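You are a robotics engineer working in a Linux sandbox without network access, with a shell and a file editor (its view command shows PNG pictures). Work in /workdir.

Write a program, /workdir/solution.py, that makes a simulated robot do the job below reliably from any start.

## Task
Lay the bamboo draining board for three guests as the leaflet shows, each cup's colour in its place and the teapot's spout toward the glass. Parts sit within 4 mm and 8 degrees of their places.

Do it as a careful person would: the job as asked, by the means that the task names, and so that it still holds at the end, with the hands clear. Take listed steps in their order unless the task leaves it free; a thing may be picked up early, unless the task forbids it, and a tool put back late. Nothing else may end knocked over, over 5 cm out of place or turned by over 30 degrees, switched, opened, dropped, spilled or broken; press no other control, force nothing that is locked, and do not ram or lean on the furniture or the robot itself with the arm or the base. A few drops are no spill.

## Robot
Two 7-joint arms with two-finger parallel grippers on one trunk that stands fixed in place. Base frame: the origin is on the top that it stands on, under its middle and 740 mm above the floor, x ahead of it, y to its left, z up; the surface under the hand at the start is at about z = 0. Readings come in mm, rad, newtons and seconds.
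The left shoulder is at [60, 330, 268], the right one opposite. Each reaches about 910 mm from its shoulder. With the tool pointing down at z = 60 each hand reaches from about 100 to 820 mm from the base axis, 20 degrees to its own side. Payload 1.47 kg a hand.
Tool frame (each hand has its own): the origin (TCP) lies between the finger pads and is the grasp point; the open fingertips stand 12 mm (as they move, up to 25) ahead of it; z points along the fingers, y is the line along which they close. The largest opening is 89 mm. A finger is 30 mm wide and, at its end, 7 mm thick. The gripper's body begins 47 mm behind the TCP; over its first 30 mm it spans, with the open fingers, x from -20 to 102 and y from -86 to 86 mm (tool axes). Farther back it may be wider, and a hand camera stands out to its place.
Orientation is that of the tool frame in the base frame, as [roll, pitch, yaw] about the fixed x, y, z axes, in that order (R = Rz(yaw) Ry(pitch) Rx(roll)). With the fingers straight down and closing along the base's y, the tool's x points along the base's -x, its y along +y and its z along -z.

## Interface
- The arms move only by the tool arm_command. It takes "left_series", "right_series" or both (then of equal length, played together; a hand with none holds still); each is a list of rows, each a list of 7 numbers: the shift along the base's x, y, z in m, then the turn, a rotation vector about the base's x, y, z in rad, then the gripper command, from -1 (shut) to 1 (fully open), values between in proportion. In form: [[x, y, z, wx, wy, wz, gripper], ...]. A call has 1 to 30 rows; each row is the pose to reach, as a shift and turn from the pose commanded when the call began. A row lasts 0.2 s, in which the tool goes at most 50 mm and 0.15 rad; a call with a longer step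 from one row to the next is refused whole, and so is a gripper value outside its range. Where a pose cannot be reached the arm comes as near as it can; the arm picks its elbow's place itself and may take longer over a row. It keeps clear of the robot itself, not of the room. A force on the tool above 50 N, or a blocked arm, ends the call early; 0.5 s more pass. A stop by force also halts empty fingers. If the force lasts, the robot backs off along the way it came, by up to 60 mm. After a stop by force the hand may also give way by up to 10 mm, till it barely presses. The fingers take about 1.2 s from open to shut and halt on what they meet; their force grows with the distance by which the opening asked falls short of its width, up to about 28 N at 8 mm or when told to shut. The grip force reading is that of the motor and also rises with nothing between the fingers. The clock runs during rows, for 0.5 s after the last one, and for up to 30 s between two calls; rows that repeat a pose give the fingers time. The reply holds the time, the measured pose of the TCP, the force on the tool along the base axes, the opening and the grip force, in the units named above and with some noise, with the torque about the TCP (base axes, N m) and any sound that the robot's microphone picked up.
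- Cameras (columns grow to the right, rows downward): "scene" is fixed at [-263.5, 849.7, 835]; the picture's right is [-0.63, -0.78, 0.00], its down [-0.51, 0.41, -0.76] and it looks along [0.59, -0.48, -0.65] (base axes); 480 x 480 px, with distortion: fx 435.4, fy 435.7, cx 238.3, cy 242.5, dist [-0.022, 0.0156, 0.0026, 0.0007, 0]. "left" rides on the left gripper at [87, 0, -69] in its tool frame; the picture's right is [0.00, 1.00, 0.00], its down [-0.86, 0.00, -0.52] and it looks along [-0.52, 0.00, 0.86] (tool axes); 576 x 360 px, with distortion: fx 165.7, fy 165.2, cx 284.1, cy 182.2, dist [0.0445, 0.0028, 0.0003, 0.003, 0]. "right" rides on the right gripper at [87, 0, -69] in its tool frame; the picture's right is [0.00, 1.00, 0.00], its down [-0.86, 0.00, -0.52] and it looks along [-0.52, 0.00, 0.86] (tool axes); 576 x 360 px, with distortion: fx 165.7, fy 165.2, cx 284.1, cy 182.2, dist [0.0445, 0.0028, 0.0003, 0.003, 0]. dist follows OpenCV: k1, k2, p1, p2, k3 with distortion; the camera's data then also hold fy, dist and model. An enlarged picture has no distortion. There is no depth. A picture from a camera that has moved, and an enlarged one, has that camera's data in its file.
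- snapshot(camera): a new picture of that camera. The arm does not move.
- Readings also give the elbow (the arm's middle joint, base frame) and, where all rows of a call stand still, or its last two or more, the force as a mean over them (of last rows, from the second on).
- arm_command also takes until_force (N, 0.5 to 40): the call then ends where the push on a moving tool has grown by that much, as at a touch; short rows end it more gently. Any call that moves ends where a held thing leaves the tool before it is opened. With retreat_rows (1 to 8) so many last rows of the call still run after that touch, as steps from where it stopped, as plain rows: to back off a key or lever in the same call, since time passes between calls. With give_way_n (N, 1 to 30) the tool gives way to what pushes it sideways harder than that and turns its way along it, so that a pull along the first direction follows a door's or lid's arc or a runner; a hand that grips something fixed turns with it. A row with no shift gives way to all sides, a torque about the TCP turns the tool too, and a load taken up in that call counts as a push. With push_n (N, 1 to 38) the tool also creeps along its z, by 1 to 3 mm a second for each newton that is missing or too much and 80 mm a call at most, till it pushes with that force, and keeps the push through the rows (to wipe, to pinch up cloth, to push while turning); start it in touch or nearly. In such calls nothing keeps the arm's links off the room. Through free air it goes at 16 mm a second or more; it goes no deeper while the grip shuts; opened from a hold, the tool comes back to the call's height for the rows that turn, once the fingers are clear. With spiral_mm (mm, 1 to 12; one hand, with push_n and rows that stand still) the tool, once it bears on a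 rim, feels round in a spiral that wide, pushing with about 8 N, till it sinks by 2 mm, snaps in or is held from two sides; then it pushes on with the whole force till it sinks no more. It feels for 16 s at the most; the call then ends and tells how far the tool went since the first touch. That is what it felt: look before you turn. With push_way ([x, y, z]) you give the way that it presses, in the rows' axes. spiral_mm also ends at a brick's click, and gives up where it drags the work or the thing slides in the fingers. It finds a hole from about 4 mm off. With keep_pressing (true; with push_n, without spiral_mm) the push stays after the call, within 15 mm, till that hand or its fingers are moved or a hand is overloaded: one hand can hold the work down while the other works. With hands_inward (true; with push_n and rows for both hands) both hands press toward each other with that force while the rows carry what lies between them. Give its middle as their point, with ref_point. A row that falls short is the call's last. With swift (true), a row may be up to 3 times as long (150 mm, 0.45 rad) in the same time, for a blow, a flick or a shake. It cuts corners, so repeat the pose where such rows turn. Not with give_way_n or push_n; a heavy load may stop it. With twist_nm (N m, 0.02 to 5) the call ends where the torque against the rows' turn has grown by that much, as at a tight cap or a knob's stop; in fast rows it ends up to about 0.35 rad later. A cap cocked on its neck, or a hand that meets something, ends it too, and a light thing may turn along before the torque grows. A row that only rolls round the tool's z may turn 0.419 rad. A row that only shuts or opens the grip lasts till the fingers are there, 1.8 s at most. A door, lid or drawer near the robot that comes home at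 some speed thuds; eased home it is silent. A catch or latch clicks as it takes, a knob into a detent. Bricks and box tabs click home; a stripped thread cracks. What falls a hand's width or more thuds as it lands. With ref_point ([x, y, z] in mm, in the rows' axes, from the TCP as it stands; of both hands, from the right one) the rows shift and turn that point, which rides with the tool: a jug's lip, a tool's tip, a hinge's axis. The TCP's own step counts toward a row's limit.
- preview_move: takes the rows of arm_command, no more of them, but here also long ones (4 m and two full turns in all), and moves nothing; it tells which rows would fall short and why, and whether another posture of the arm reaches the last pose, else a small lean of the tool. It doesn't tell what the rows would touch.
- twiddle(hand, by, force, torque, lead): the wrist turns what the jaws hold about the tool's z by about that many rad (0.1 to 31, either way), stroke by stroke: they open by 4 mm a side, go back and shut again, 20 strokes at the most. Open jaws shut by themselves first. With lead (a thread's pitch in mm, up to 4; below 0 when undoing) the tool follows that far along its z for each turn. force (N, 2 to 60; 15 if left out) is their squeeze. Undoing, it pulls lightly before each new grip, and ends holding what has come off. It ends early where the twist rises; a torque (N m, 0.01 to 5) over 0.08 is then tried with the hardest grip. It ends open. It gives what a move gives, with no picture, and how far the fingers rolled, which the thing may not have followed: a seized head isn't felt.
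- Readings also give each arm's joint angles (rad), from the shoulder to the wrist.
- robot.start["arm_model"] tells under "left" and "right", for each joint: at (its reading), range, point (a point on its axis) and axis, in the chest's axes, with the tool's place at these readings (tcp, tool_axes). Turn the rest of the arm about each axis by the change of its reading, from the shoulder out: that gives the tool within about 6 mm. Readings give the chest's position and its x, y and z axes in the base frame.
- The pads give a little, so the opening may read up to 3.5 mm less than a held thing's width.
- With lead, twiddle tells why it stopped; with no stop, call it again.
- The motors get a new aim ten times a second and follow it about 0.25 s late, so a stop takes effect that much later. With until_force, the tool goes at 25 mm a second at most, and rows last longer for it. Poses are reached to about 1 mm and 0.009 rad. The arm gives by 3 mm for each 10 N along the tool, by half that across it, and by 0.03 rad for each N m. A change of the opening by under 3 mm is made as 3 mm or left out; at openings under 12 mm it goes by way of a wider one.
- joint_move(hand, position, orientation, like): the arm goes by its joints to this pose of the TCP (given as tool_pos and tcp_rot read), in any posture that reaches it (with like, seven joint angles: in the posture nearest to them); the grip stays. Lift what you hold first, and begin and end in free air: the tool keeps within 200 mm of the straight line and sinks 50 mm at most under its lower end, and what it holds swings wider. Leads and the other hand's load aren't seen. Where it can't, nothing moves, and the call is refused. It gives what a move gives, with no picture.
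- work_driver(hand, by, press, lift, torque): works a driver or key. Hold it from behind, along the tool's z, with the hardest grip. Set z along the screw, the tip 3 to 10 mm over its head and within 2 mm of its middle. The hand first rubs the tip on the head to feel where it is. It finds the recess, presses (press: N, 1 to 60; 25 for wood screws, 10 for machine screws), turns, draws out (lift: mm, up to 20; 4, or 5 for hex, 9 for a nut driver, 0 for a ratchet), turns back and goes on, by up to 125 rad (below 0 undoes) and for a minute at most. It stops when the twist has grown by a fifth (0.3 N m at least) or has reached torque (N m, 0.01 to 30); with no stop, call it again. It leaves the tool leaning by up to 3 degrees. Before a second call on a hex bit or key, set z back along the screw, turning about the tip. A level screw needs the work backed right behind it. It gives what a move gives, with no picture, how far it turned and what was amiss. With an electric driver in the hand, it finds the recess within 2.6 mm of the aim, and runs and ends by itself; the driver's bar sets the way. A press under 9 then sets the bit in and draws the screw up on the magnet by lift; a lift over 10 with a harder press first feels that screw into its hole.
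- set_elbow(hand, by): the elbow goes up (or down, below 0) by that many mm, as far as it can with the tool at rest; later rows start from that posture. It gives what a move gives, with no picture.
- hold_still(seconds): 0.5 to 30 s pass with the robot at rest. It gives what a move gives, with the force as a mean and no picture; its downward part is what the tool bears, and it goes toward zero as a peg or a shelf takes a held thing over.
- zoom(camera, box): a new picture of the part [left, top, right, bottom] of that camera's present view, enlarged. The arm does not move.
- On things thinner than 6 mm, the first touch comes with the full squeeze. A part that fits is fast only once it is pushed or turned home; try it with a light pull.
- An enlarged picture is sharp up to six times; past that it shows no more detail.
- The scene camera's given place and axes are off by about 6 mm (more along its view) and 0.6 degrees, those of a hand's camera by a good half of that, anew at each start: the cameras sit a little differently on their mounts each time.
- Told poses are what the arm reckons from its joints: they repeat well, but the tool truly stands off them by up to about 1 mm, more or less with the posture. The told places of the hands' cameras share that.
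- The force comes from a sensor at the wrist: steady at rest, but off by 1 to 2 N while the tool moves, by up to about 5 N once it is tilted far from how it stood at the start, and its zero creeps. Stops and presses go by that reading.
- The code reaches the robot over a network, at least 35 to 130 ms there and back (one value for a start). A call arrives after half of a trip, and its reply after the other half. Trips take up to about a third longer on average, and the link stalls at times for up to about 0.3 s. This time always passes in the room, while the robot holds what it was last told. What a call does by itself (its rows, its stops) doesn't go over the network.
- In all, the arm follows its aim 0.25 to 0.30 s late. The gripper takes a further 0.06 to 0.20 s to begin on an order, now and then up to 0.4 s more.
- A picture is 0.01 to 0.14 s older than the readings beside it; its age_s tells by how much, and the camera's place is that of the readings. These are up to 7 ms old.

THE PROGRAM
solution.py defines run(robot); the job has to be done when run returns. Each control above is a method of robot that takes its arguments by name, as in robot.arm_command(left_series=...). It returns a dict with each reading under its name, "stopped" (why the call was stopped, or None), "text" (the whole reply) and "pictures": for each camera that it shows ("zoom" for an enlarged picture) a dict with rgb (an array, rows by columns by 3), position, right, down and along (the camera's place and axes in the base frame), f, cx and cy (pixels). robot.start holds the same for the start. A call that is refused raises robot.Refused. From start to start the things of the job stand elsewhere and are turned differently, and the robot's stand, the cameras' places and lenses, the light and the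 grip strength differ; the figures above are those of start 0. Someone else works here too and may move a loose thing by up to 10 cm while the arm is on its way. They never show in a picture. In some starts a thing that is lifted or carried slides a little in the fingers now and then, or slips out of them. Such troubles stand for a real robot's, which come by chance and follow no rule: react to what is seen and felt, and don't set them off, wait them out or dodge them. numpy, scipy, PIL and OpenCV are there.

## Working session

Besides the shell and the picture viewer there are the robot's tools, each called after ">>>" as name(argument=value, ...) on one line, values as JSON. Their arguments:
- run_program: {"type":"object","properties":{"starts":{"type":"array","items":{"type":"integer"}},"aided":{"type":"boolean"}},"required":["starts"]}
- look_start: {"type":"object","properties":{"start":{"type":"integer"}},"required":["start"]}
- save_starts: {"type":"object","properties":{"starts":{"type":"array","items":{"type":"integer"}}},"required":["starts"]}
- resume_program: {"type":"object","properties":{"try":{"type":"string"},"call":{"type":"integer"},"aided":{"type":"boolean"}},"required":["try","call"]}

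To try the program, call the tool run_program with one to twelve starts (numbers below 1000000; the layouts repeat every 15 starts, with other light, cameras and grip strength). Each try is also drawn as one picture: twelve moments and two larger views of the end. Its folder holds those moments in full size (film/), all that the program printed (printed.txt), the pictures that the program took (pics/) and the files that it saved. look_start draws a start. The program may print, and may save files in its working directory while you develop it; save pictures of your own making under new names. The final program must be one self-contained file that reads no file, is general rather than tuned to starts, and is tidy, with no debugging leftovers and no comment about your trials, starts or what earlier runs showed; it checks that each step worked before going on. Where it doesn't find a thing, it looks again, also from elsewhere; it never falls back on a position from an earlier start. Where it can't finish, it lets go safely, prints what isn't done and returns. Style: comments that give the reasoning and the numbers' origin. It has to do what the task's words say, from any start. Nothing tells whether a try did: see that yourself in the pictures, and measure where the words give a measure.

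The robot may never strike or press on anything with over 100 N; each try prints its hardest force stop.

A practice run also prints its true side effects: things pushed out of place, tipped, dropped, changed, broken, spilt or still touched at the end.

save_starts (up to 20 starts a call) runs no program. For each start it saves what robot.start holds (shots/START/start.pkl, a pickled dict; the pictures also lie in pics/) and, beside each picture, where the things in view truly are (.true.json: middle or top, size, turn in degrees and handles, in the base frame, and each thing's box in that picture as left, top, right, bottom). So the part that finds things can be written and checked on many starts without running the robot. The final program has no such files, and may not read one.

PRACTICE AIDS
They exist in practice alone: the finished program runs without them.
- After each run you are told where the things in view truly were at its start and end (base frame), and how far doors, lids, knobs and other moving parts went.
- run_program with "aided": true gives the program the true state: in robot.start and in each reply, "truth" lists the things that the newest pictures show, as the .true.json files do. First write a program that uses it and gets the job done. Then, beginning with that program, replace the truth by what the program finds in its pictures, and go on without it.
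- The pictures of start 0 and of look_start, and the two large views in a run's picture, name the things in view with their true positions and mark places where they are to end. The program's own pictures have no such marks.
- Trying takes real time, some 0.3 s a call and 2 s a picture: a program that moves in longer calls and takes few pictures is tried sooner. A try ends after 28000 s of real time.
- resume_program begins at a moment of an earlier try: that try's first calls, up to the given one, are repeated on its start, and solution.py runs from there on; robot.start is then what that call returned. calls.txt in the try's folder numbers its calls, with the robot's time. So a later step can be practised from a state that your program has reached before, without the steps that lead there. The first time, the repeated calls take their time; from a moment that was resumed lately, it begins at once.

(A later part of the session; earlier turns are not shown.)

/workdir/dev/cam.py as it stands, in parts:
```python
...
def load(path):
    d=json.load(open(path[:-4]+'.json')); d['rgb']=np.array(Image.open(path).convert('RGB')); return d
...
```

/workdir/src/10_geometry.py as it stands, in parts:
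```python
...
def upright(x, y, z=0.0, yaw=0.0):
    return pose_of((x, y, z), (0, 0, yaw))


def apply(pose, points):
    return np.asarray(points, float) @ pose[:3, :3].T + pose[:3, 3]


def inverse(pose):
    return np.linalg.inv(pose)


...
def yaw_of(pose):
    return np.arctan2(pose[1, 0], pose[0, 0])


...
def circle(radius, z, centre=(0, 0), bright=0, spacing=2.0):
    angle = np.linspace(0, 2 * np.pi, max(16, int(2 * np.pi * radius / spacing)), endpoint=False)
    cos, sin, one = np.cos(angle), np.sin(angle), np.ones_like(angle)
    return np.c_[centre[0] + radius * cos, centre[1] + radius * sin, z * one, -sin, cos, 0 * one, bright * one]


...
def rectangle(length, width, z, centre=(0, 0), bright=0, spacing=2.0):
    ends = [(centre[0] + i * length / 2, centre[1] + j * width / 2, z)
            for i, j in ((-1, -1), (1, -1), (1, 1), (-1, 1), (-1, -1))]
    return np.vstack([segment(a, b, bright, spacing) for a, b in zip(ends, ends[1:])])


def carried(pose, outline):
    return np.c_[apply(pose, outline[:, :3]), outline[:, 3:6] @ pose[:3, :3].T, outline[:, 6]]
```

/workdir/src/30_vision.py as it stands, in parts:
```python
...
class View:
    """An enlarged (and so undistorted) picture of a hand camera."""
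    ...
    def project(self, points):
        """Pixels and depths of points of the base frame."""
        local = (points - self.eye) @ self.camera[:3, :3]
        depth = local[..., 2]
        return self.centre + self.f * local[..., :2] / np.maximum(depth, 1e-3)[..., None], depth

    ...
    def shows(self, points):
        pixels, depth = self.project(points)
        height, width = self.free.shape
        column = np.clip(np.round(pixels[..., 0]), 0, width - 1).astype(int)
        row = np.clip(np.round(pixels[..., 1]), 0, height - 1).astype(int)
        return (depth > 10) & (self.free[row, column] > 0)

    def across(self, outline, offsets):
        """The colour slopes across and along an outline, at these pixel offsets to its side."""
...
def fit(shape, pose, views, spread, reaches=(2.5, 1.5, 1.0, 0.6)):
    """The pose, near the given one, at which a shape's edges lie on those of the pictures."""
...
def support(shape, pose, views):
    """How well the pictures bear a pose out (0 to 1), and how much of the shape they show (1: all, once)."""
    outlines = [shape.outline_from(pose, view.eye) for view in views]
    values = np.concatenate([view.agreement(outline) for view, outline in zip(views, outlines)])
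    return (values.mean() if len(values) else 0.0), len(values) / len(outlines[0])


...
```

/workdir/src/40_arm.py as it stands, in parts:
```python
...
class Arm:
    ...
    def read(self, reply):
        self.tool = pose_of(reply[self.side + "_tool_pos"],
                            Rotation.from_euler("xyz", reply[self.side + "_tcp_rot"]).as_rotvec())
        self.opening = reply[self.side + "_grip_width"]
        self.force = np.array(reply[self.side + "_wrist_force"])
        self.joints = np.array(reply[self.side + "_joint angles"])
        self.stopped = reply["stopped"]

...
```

```bash
cd /workdir && cat runs/009_start9/log.txt; ls runs/009_start9; cat > dev/pk.py <<'EOF'
import pickle, numpy as np, cv2, sys
sys.path.insert(0,'/workdir')
import glob
_ns={}
exec(''.join(open(f).read() for f in sorted(glob.glob('/workdir/src/[1-4]*.py'))),globals())
def mkview(d):
    pic=dict(rgb=d['rgb'],position=d['told'][:3,3],right=d['told'][:3,0],down=d['told'][:3,1],along=d['told'][:3,2],f=d['f'],cx=d['centre'][0],cy=d['centre'][1])
    v=View(pic,d['tool'],88.9,inverse(d['told'])@d['camera'])
    v.free=np.unpackbits(d['free'])[:v.free.size].reshape(v.free.shape)
    return v
def loadpk(p):
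    d=pickle.load(open(p,'rb')); d['views']=[mkview(x) for x in d['views']]; return d
def draw(v,outs,scale=2,mask=True):
    im=cv2.resize(v.rgb,None,fx=scale,fy=scale,interpolation=cv2.INTER_CUBIC).copy()
    if mask:
        m=cv2.resize(v.free,None,fx=scale,fy=scale,interpolation=cv2.INTER_NEAREST)
        e=cv2.morphologyEx(m,cv2.MORPH_GRADIENT,np.ones((2,2),np.uint8))>0; im[e]=(255,0,255)
    for o in outs:
        px,d=v.project(o[:,:3])
        for p in px[d>5]:
            cv2.circle(im,tuple(np.round(((p+.5)*scale-.5)*16).astype(int)),16,(0,255,0),-1,cv2.LINE_AA,4)
    return im
def sheet(ims,cols,out):
    h=max(i.shape[0] for i in ims); w=max(i.shape[1] for i in ims)
    rows=(len(ims)+cols-1)//cols; S=np.zeros((rows*h,cols*w,3),np.uint8)
    for k,i in enumerate(ims): S[k//cols*h:k//cols*h+i.shape[0],k%cols*w:k%cols*w+i.shape[1]]=i
    cv2.imwrite(out,S[...,::-1])
EOF
python3 - <<'EOF'
import sys; sys.path.insert(0,'dev')
from pk import *
for grp,names in (('a',['lid','teapot']),('b',['coaster','rest']),('c',['glass','tasting']),('d',['sieve','aroma','jar'])):
    ims=[]
    for n in names:
        d=loadpk(f'runs/009_start9/{n}.pkl'); print(n,d['truth']['centre'],d['truth']['size'],d['truth']['yaw'],[v.rgb.shape for v in d['views']][:1])
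        ims+=[draw(v,[],1) for v in d['views']]
    sheet(ims,3,f'pics/{grp}.png')
EOF
```

```text
left [505.8, 0.0, 254.3, -3.14, -0.0] [1.92, -0.86, -1.44, 1.78, -0.86, 1.53, -2.55]
[0.68, -0.96, -0.77, 2.2, -0.61, 1.7, -1.33] [320.0, 0.6, 330.0, -2.0, 0.0]
elbow [-0.27, -0.56, -0.24, 2.25, -0.13, 1.44, -1.87] [-0.01, -0.39, 0.1] None
right [438.18, 0.49, 279.0, 2.65, 0.0] [0.74, -0.14, -0.23, 2.04, -0.03, 1.24, -2.62]
[0.06, -0.63, -0.47, 2.24, -0.27, 1.48, -1.71] [320.0, -0.6, 330.0, 2.0, 0.0]
elbow [-0.04, -0.6, -0.41, 2.24, -0.23, 1.47, -1.76] [0.09, -0.11, -0.3] None
[0.3, -0.59, 0.21, 2.27, 0.11, 1.45, -2.12] [-0.2, 0.0, -0.3]
[-0.23, -0.71, 0.56, 2.25, 0.35, 1.53, -0.38] [-0.2, 0.0, -0.1]
[-0.75, -1.02, 0.76, 2.21, 0.64, 1.76, 1.28] [-0.2, 0.0, 0.4]
[-0.69, -1.11, 1.04, 2.57, 0.89, 1.45, 1.22] [-0.1, 0.1, 0.0]
[-0.35, -0.75, 0.84, 2.62, 0.59, 1.16, -0.51] [0.0, -0.4, 0.2]
[0.09, -0.56, 0.46, 2.64, 0.28, 1.02, -2.24] [0.0, -0.1, 0.0]
mount [-0.99, 1.19, 0.7] [0.87, -3.5, 0.86] [321.37, 159.9, 0.0] -89.92 (np.float64(0.9692775746966817), 8.075)
lid [-0.82, 0.32, 0.65, 2.22, -0.32, 0.68, -1.67] None
teapot [-1.27, 0.46, 0.81, 2.03, -0.45, 0.83, -1.59] None
coaster [-1.8, -0.83, 1.48, 2.67, 1.11, 0.97, -2.69] None
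rest [-0.17, -0.67, -0.29, 3.16, -0.3, 0.65, -1.73] None
[0.66, 0.31, 0.53, 1.4, -0.15, 1.48, 2.1] [-0.3, -0.6, 0.0]
[0.44, 0.36, 0.82, 1.4, -0.27, 1.49, 0.17] [-0.2, 0.0, -0.1]
[0.23, 0.5, 1.17, 1.39, -0.45, 1.54, -1.72] [-0.6, -0.7, 0.1]
[0.2, 0.58, 1.08, 1.74, -0.55, 1.17, -1.64] [-0.2, 0.2, 0.3]
[0.46, 0.41, 0.73, 1.76, -0.3, 1.09, 0.21] [0.0, -0.7, 0.5]
[0.73, 0.35, 0.4, 1.76, -0.15, 1.06, 2.1] [-0.4, 0.1, 0.5]
mount [-1.91, 0.57, -1.37] [5.32, -3.29, -3.56] [320.5, 160.03, 0.0] -89.87 (np.float64(0.9689388864440382), 7.739473684210527)
glass [0.44, 0.28, -0.07, 2.07, 0.03, 0.8, 1.88] None
white tasting [0.81, -0.02, -0.26, 2.58, -0.01, 0.58, 1.91] None
sieve [1.1, -0.33, -0.51, 2.88, -0.29, 0.57, 2.11] None
white aroma [1.48, -0.21, -0.58, 2.68, -0.19, 0.64, 2.05] None
jar [1.28, 0.73, -0.65, 1.5, 0.48, 1.08, 1.63] None
aroma.pkl
calls.txt
coaster.pkl
film
film.png
glass.pkl
jar.pkl
left_board.pkl
lid.pkl
log.txt
pics
printed.txt
rest.pkl
right_board.pkl
sieve.pkl
solution.py
tasting.pkl
teapot.pkl
lid [524.0, 410.0, 15.0] [42.0, 42.0, 29.0] 95.0 [(358, 576, 3)]
teapot [506.0, 581.0, 25.0] [111.0, 58.0, 50.0] -87.0 [(358, 576, 3)]
coaster [354.0, 463.0, 9.0] [100.0, 52.0, 17.0] -100.0 [(358, 576, 3)]
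rest [253.0, 398.0, 9.0] [58.0, 58.0, 18.0] -180.0 [(358, 576, 3)]
glass [530.0, -144.0, 33.0] [58.0, 58.0, 66.0] -176.0 [(358, 576, 3)]
tasting [378.0, -132.0, 16.0] [49.0, 49.0, 31.0] 13.0 [(358, 576, 3)]
sieve [283.0, -155.0, 13.0] [59.0, 59.0, 26.0] 87.0 [(358, 576, 3)]
aroma [268.0, -59.0, 25.0] [33.0, 33.0, 50.0] -18.0 [(358, 576, 3)]
jar [491.0, 116.0, 37.0] [52.0, 52.0, 73.0] 99.0 [(358, 576, 3)]
```

View /workdir/pics/a.png

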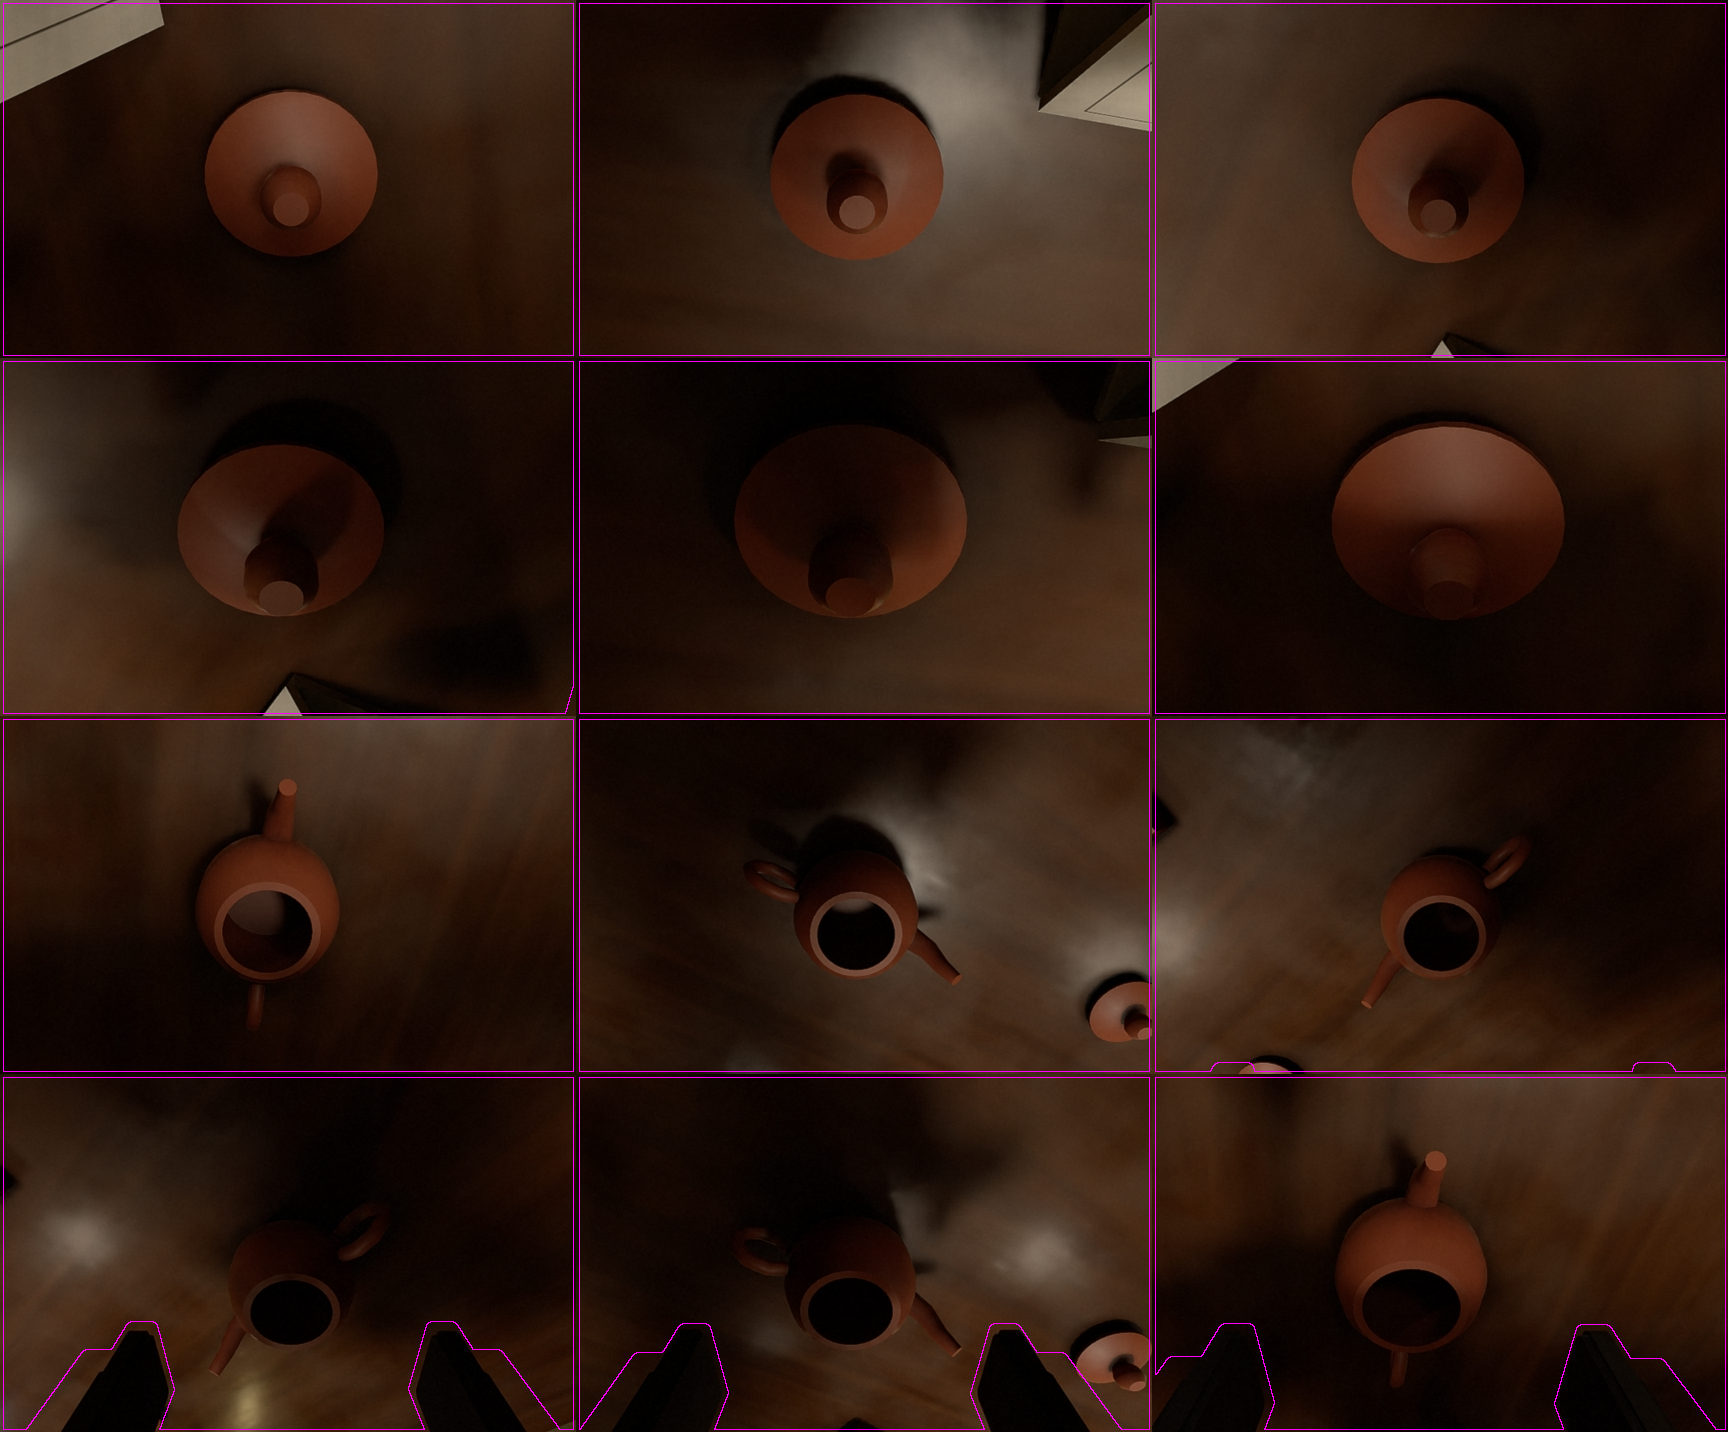

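View /workdir/pics/b.png

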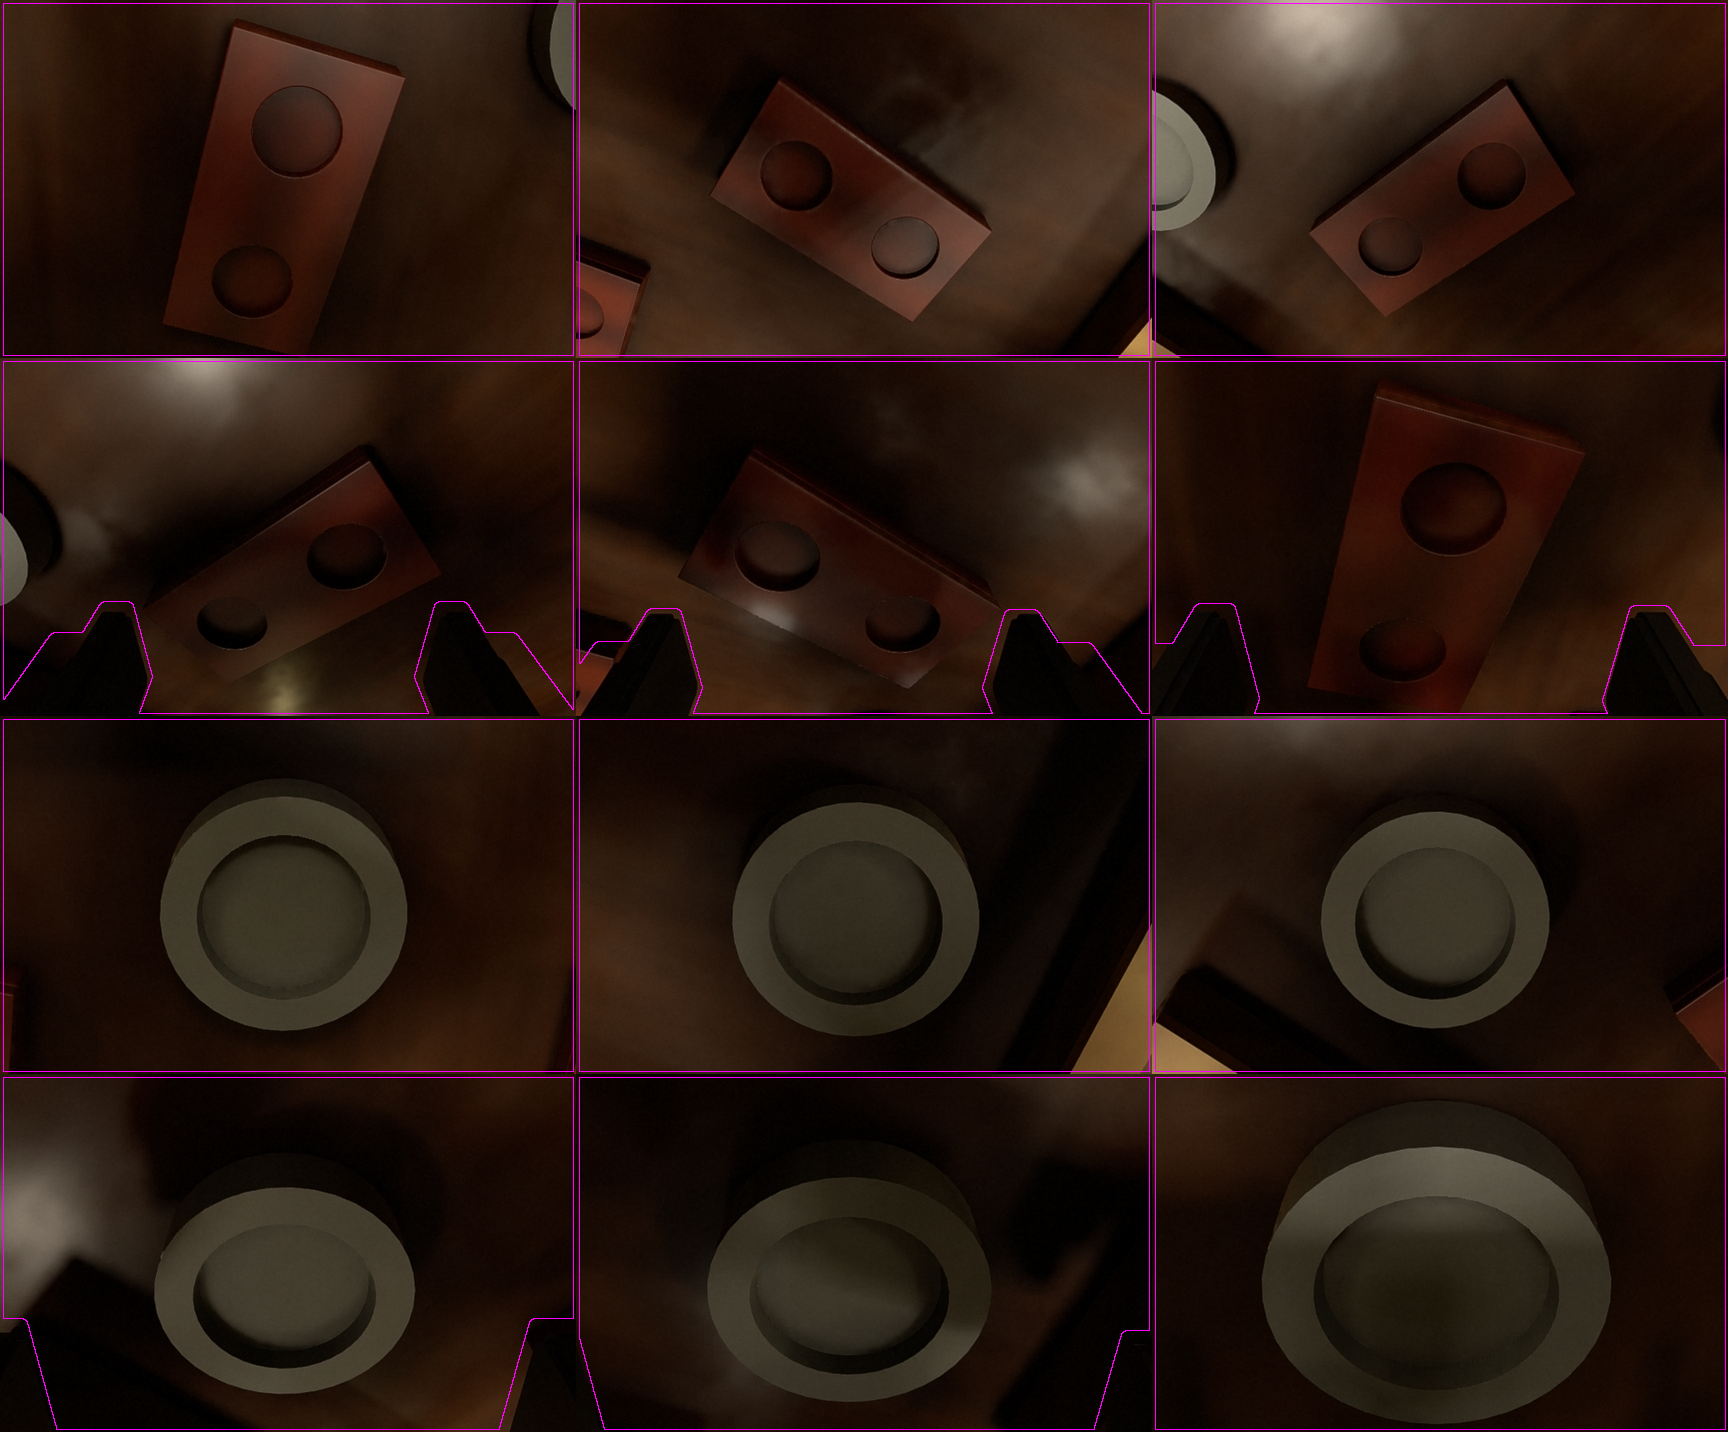

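View /workdir/pics/c.png

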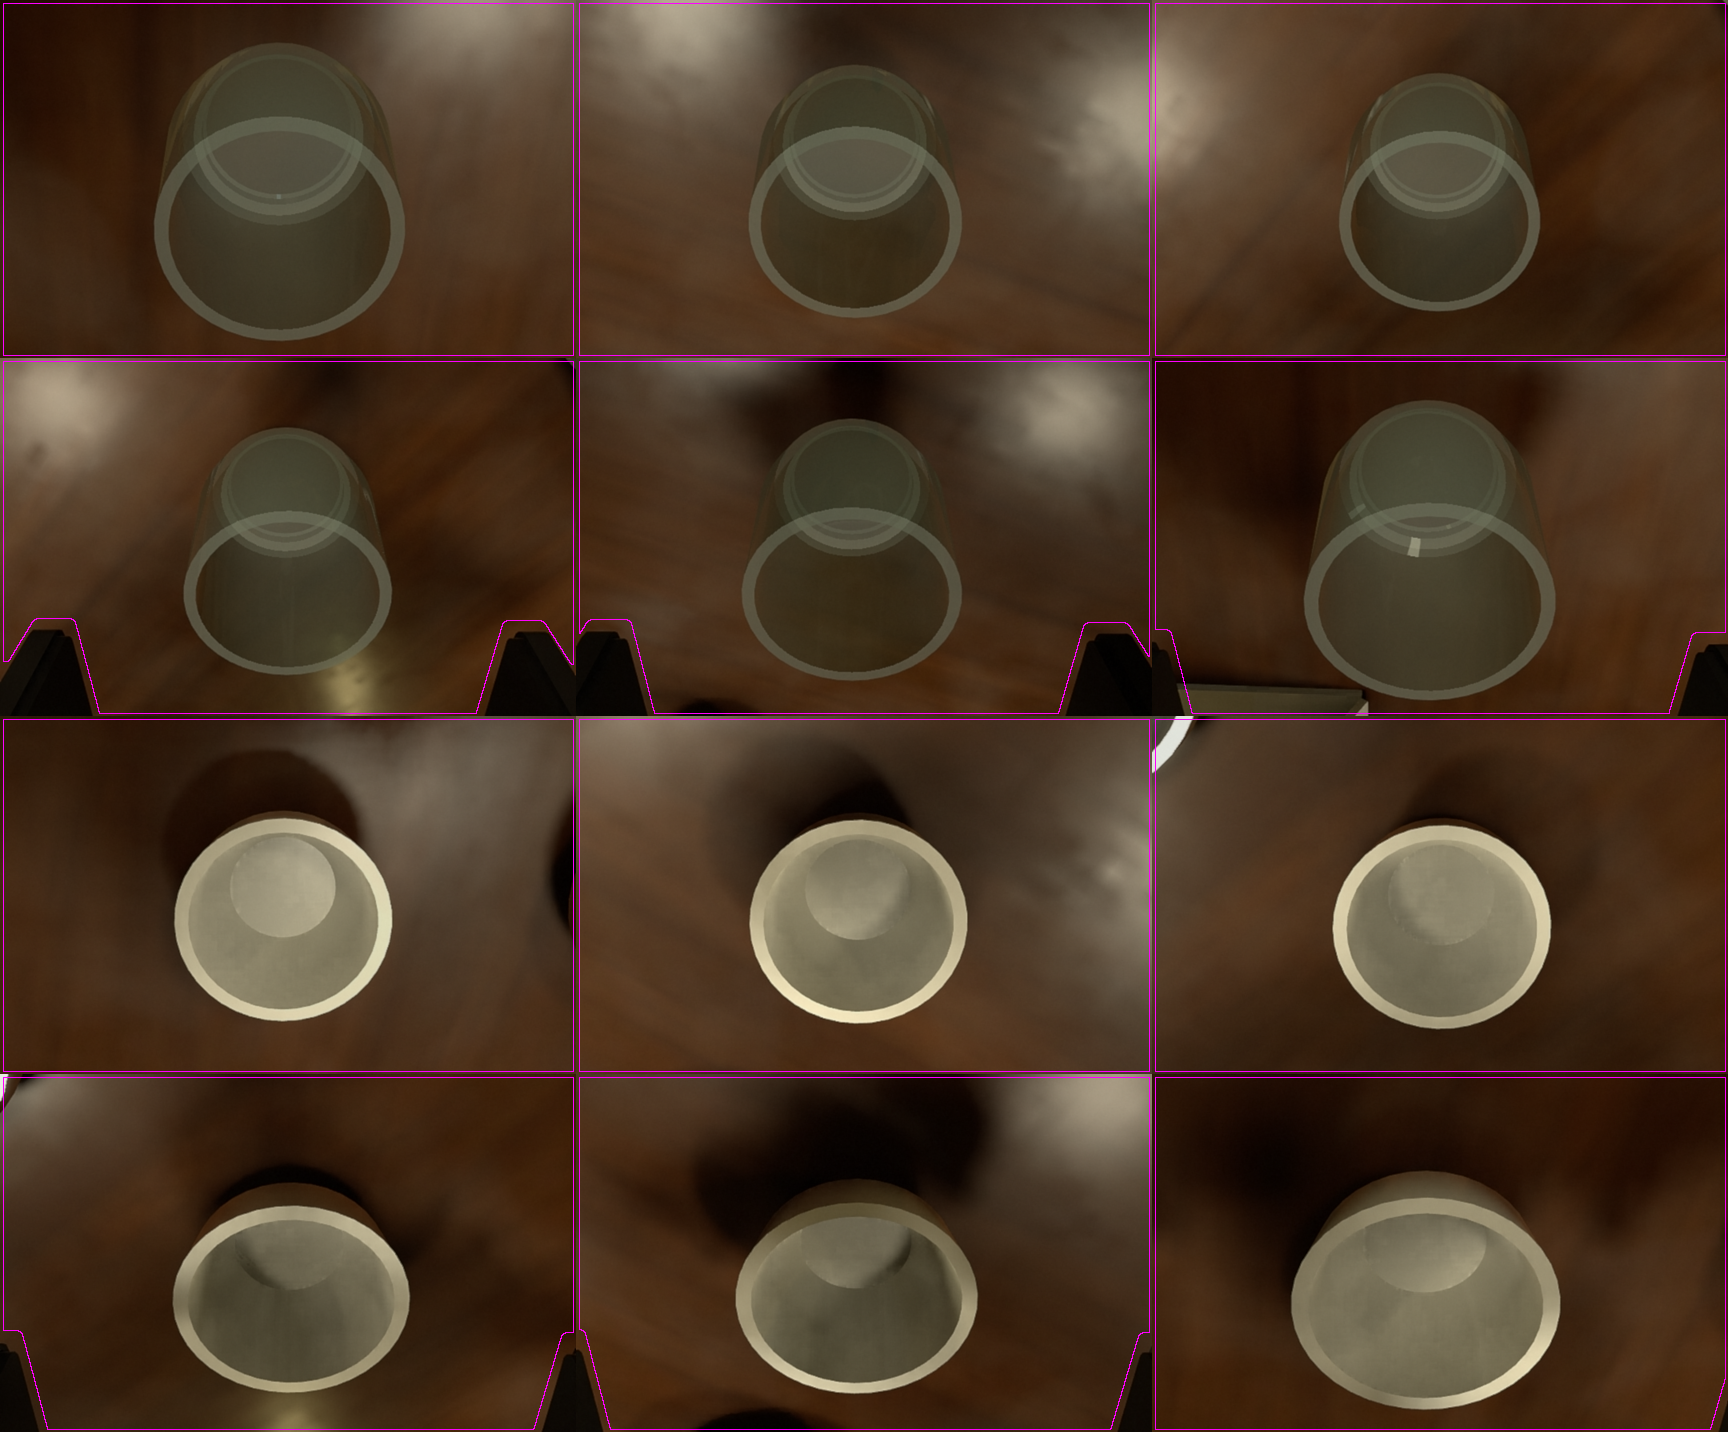

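View /workdir/pics/d.png

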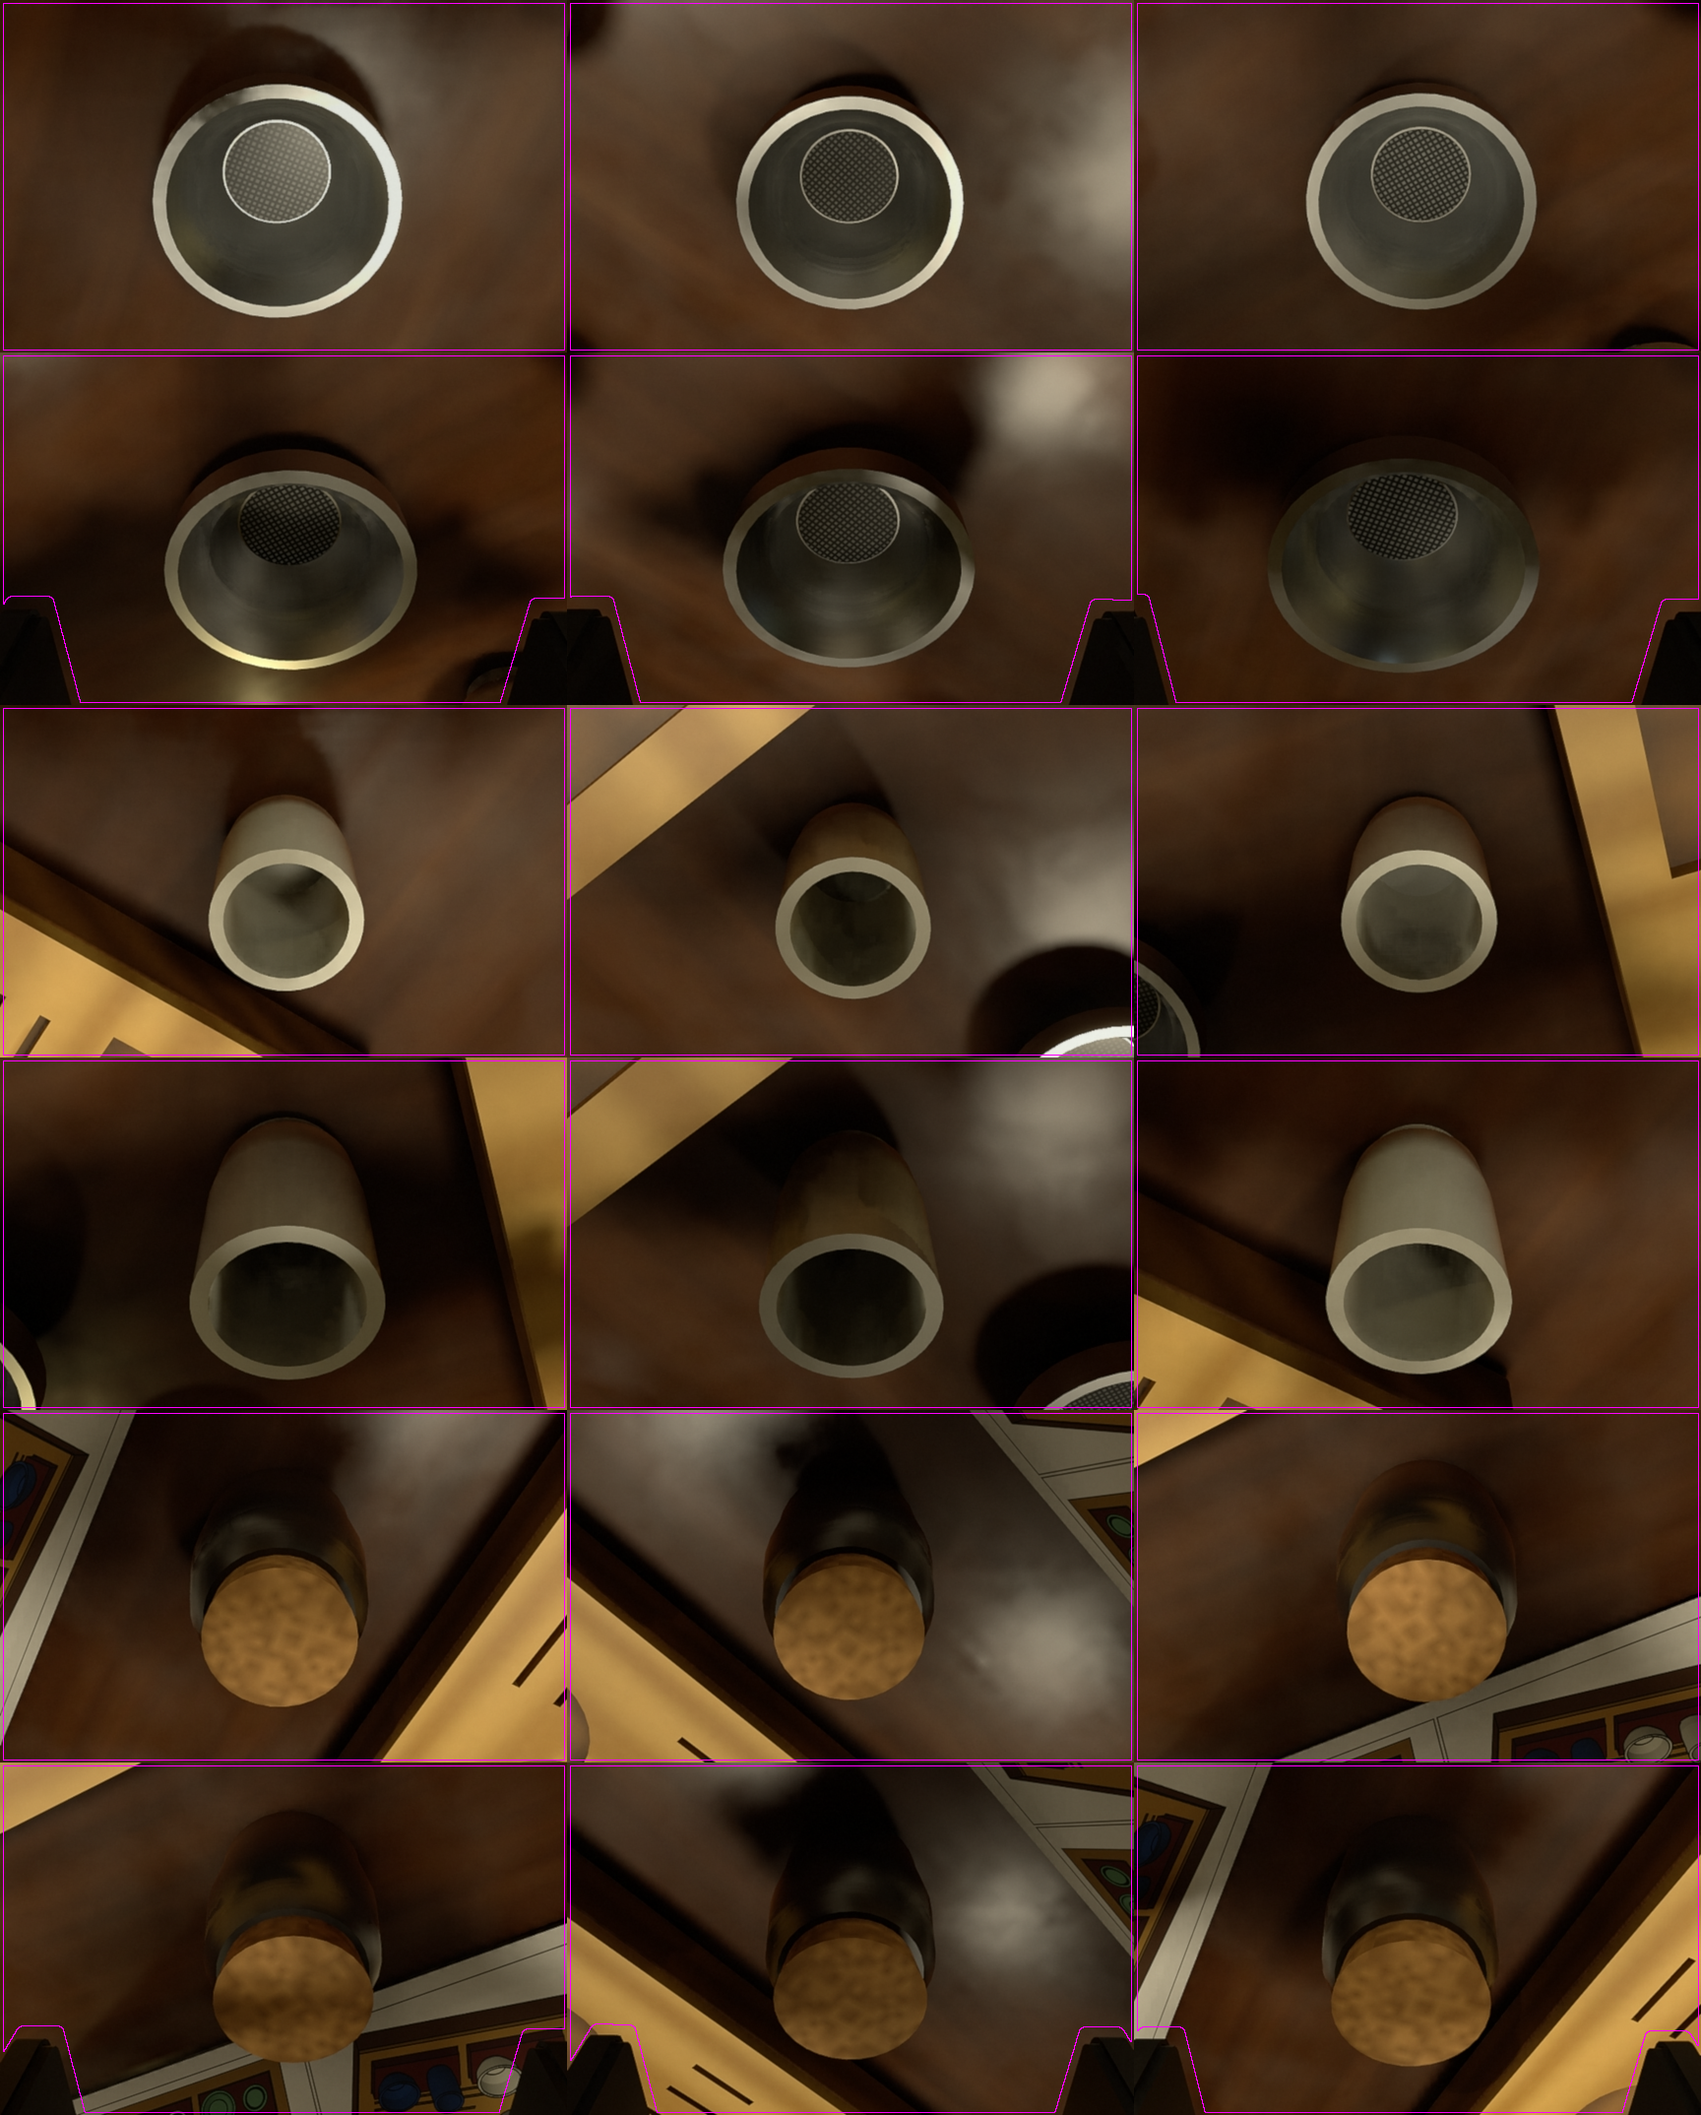

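```bash
cd /workdir && cat > dev/m6.py <<'EOF'
import sys; sys.path.insert(0,'dev')
from pk import *
class Sh:
    def __init__(s,o): s.o=o
    def outline_from(s,pose,eye): return carried(pose,s.o)
init=dict(lid=[(21,11),(3.7,29)],teapot=[(20,50),(17,50)],rest=[(29,18),(20.2,18)],glass=[(28,66),(25,66)],tasting=[(24.5,31),(21.5,31)],sieve=[(29.5,26),(26.5,26)],aroma=[(16.5,50),(13.5,50)],jar=[(20,73)])
ims=[]
for n,c in init.items():
    d=loadpk(f'runs/009_start9/{n}.pkl'); V=d['views']; t=d['truth']; p=upright(*t['centre'][:2])
    if n=='teapot': p=upright(*t['centre'][:2],0,np.radians(t['yaw']))@upright(-3,0)
    sh=Sh(np.vstack([circle(r,z,spacing=1) for r,z in c]))
    p=fit(sh,p,V,np.array([5,5,0,0,0,0]),(4,2.5,1.5,1,.6))
    # per-view camera correction so kinematic error does not blur the map
    Ps=[fit(sh,p,[v],np.array([1,1,0,0,0,0]),(1.5,1,.6)) for v in V]
    print(n,p[:2,3].round(2),support(sh,p,V),'per view',np.round([q[:2,3]-p[:2,3] for q in Ps],1).tolist())
    H=t['size'][2]; rs=np.arange(2,32,.1); zs=np.arange(-3,H+4,.25); M=np.zeros((len(zs),len(rs)))
    a=np.linspace(0,2*np.pi,120,endpoint=False)
    for v in V:
        for i,z in enumerate(zs):
            o=np.stack([np.outer(rs,np.cos(a)),np.outer(rs,np.sin(a)),np.full((len(rs),len(a)),z),np.tile(-np.sin(a),(len(rs),1)),np.tile(np.cos(a),(len(rs),1)),np.zeros((len(rs),len(a))),np.zeros((len(rs),len(a)))],-1).reshape(-1,7)
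            o=carried(p,o)
            vals=[]
            for k in range(0,len(o),30000):
                ac,al,_=v.across(o[k:k+30000],np.array([0.]))
                vals.append(np.sqrt(np.linalg.norm(ac[:,0],axis=1))-np.sqrt(np.linalg.norm(al[:,0],axis=1)))
            M[i]+=(np.concatenate(vals)*v.shows(o[:,:3])).reshape(len(rs),-1).mean(1)
    mx=(M==ndimage.maximum_filter(M,(9,11)))&(M>.22*M.max())
    print('   peaks',[(round(rs[j],1),round(zs[i],2),round(M[i,j]/M.max(),2)) for i,j in sorted(np.argwhere(mx).tolist(),key=lambda ij:-M[ij[0],ij[1]])[:8]].__repr__().replace('np.float64',''))
    np.save(f'pics/{n}_pose.npy',p)
EOF
python3 dev/m6.py
```

```text
lid [525.63 409.37] (np.float64(0.630121169453747), 6.0) per view [[-0.2, -0.1], [0.3, -0.1], [0.1, 0.4], [-0.6, 0.4], [0.3, 0.0], [-0.3, -0.4]]
   peaks [((20.9), (9.75), (1.0)), ((4.0), (29.75), (0.73)), ((7.1), (25.75), (0.37))]
teapot [506.64 583.39] (np.float64(0.44820467500126343), 6.0) per view [[-0.0, -0.0], [-0.1, -0.0], [0.0, -0.5], [0.2, -0.3], [-0.0, 0.0], [-0.0, 0.3]]
   peaks [((19.4), (50.25), (1.0)), ((17.1), (51.0), (0.97)), ((17.3), (46.25), (0.91)), ((14.1), (53.75), (0.75)), ((21.0), (46.75), (0.71)), ((13.8), (50.5), (0.7)), ((20.7), (42.75), (0.56)), ((30.5), (25.25), (0.56))]
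rest [254.12 397.56] (np.float64(0.8441289497542387), 6.0) per view [[0.0, 0.6], [-0.0, -0.1], [0.5, -0.2], [0.4, -0.2], [-0.2, -0.1], [-0.4, 0.6]]
   peaks [((28.9), (18.5), (1.0)), ((20.3), (18.5), (0.77)), ((19.1), (13.75), (0.29)), ((18.2), (11.25), (0.23)), ((28.6), (1.0), (0.23)), ((17.3), (13.25), (0.22))]
glass [ 531.35 -143.35] (np.float64(0.4452250990060348), 6.0) per view [[0.1, 0.1], [0.3, 0.0], [-0.0, -0.1], [0.1, -0.1], [-0.2, -0.1], [-0.3, 0.6]]
   peaks [((25.7), (65.0), (1.0)), ((26.4), (68.5), (0.93)), ((23.5), (69.0), (0.87)), ((27.7), (66.75), (0.81)), ((24.7), (6.0), (0.81)), ((25.6), (10.75), (0.71)), ((22.6), (10.75), (0.7)), ((23.3), (1.0), (0.65))]
tasting [ 378.3  -132.04] (np.float64(0.8476662641660831), 6.0) per view [[-0.1, 0.6], [-0.1, 0.0], [0.2, -0.2], [0.3, -0.3], [-0.8, -0.1], [-0.4, 0.9]]
   peaks [((24.4), (31.75), (1.0)), ((21.3), (31.75), (0.62)), ((26.3), (27.0), (0.27)), ((12.9), (9.0), (0.23))]
sieve [ 283.34 -155.24] (np.float64(0.8122855812396784), 6.0) per view [[0.1, 0.3], [-0.1, -0.4], [0.7, -0.4], [0.8, -0.6], [-0.6, -0.3], [-0.4, 0.5]]
   peaks [((29.3), (27.0), (1.0)), ((26.2), (27.0), (0.9)), ((14.1), (3.0), (0.69)), ((28.3), (22.5), (0.41)), ((31.4), (22.0), (0.34)), ((29.9), (19.25), (0.29))]
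aroma [267.39 -59.47] (np.float64(0.7795571020661337), 6.0) per view [[-0.1, 0.4], [0.2, -0.4], [0.9, -0.0], [1.1, -0.2], [-0.2, -0.3], [-0.1, 0.6]]
   peaks [((16.4), (50.75), (1.0)), ((13.3), (50.75), (0.91)), ((14.6), (53.75), (0.4)), ((15.2), (48.0), (0.37))]
jar [491.4  116.29] (np.float64(0.5451872787693219), 6.0) per view [[-0.3, -0.6], [0.0, 0.7], [-0.1, 0.3], [-0.1, 0.0], [0.4, 0.4], [0.0, -0.7]]
   peaks [((19.8), (72.5), (1.0)), ((17.1), (59.5), (0.4)), ((19.2), (64.25), (0.39)), ((24.6), (52.0), (0.25)), ((3.3), (35.25), (0.23)), ((25.0), (48.75), (0.23)), ((13.8), (50.75), (0.23))]
```

```bash
cd /workdir && sed -i 's/teapot=\[(20,50),(17,50)\]/teapot=[(19.8,50.5),(16.8,50.5)]/; s/glass=\[(28,66),(25,66)\]/glass=[(29,66.5),(26,66.5)]/; s/lid=\[(21,11),(3.7,29)\]/lid=[(21,9.7),(4,29.7)]/; s/p=fit(sh,p,V,np.array(\[5,5,0,0,0,0\]),(4,2.5,1.5,1,.6))/p=max((fit(sh,p@upright(i,j),V,np.array([5,5,0,0,0,0])) for i in (-2,0,2) for j in (-2,0,2)),key=lambda q:support(sh,q,V)[0])/' dev/m6.py && sed -i 's/^for n,c in init.items():/for n,c in init.items():\n    if n not in sys.argv[1:]: continue/' dev/m6.py && python3 dev/m6.py lid teapot glass jar
python3 - <<'EOF'
import sys; sys.path.insert(0,'dev')
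from pk import *
from scipy.optimize import minimize
d=loadpk('runs/009_start9/coaster.pkl'); V=d['views']; t=d['truth']
class Sh:
    def __init__(s,o): s.o=o
    def outline_from(s,pose,eye): return carried(pose,s.o)
sh=Sh(rectangle(100,52,17.5)); p=fit(sh,upright(*t['centre'][:2],0,np.radians(t['yaw'])),V,np.array([3,3,2,0,0,.05]))
print(p[:3,3],np.degrees(yaw_of(p)),support(sh,p,V))
ims=[]
for v in V:
    g=np.mgrid[-32:32:.125,-56:56:.125]; P=np.stack([g[1],-g[0],np.full(g[0].shape,17.5)],-1)
    px,_=v.project(apply(p,P)); im=cv2.remap(v.rgb,px[...,0].astype('f'),px[...,1].astype('f'),cv2.INTER_CUBIC)
    ims.append(np.clip(im.astype('f')*2.5,0,255).astype('uint8'))
sheet(ims[:4],2,'pics/a.png')
for s in (-1,1):
  for z in (17.5,):
    best=[]
    for v in V[:4]:
        q=fit(sh,p,[v],np.array([1,1,0,0,0,.01]),(1.5,1,.6))
        def sc(x): 
            ac,al,_=v.across(carried(q,circle(x[2],z,x[:2],spacing=.7)),np.array([0.])); return -np.sqrt(np.linalg.norm(ac[:,0],axis=1)).mean()
        c=min(((u,w,r) for u in s*np.arange(20,28,.25) for w in (-.25,0,.25) for r in np.arange(11,15,.2)),key=sc)
        best.append(np.round(c,2).tolist())
    print(s,best)
EOF
```

```text
lid [525.47 409.41] (np.float64(0.8872108971129039), 6.0) per view [[0.0, 0.2], [0.1, -0.2], [0.4, 0.1], [-0.1, -0.1], [-0.1, -0.1], [-0.1, 0.1]]
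   peaks [((20.9), (9.75), (1.0)), ((4.0), (29.75), (0.73)), ((7.1), (25.25), (0.36)), ((7.2), (22.25), (0.29))]
teapot [507.01 580.04] (np.float64(0.8596376784479914), 6.0) per view [[-0.1, -0.1], [0.2, 0.2], [0.3, -0.2], [-0.2, 0.1], [-0.1, 0.2], [0.1, -0.0]]
   peaks [((16.7), (50.5), (1.0)), ((19.9), (50.25), (0.56)), ((18.7), (47.25), (0.47)), ((28.8), (34.0), (0.29)), ((28.0), (37.5), (0.27))]
glass [ 530.12 -141.32] (np.float64(0.3863794460537931), 5.973913043478261) per view [[-0.0, 0.1], [-0.2, -0.2], [0.1, -0.5], [0.2, -0.4], [-0.3, -0.3], [-0.0, 0.1]]
   peaks [((24.9), (68.25), (1.0)), ((27.6), (63.75), (0.97)), ((23.1), (5.25), (0.83)), ((24.2), (10.5), (0.8)), ((24.4), (63.75), (0.79)), ((21.5), (1.25), (0.71)), ((26.6), (4.25), (0.69)), ((28.9), (66.75), (0.59))]
jar [491.42 116.52] (np.float64(0.5483997268861172), 6.0) per view [[-0.4, -0.8], [-0.0, 0.4], [-0.1, 0.0], [-0.1, -0.2], [0.4, 0.2], [-0.0, -1.0]]
   peaks [((19.8), (72.5), (1.0)), ((17.1), (59.5), (0.4)), ((19.3), (64.25), (0.39)), ((19.1), (60.25), (0.3)), ((24.3), (51.25), (0.26)), ((3.7), (35.75), (0.23)), ((24.6), (47.0), (0.22))]
[354.82940623 463.11437218  -0.56885119] -100.30314524935852 (np.float64(0.7971322721993251), 5.947368421052632)
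-1 [[-25.5, 0.0, 13.6], [-26.25, 0.25, 13.6], [-26.25, -0.25, 13.6], [-26.0, 0.0, 13.6]]
1 [[26.5, 0.0, 13.8], [25.5, 0.25, 13.8], [25.75, -0.25, 13.8], [25.75, 0.0, 13.6]]
```

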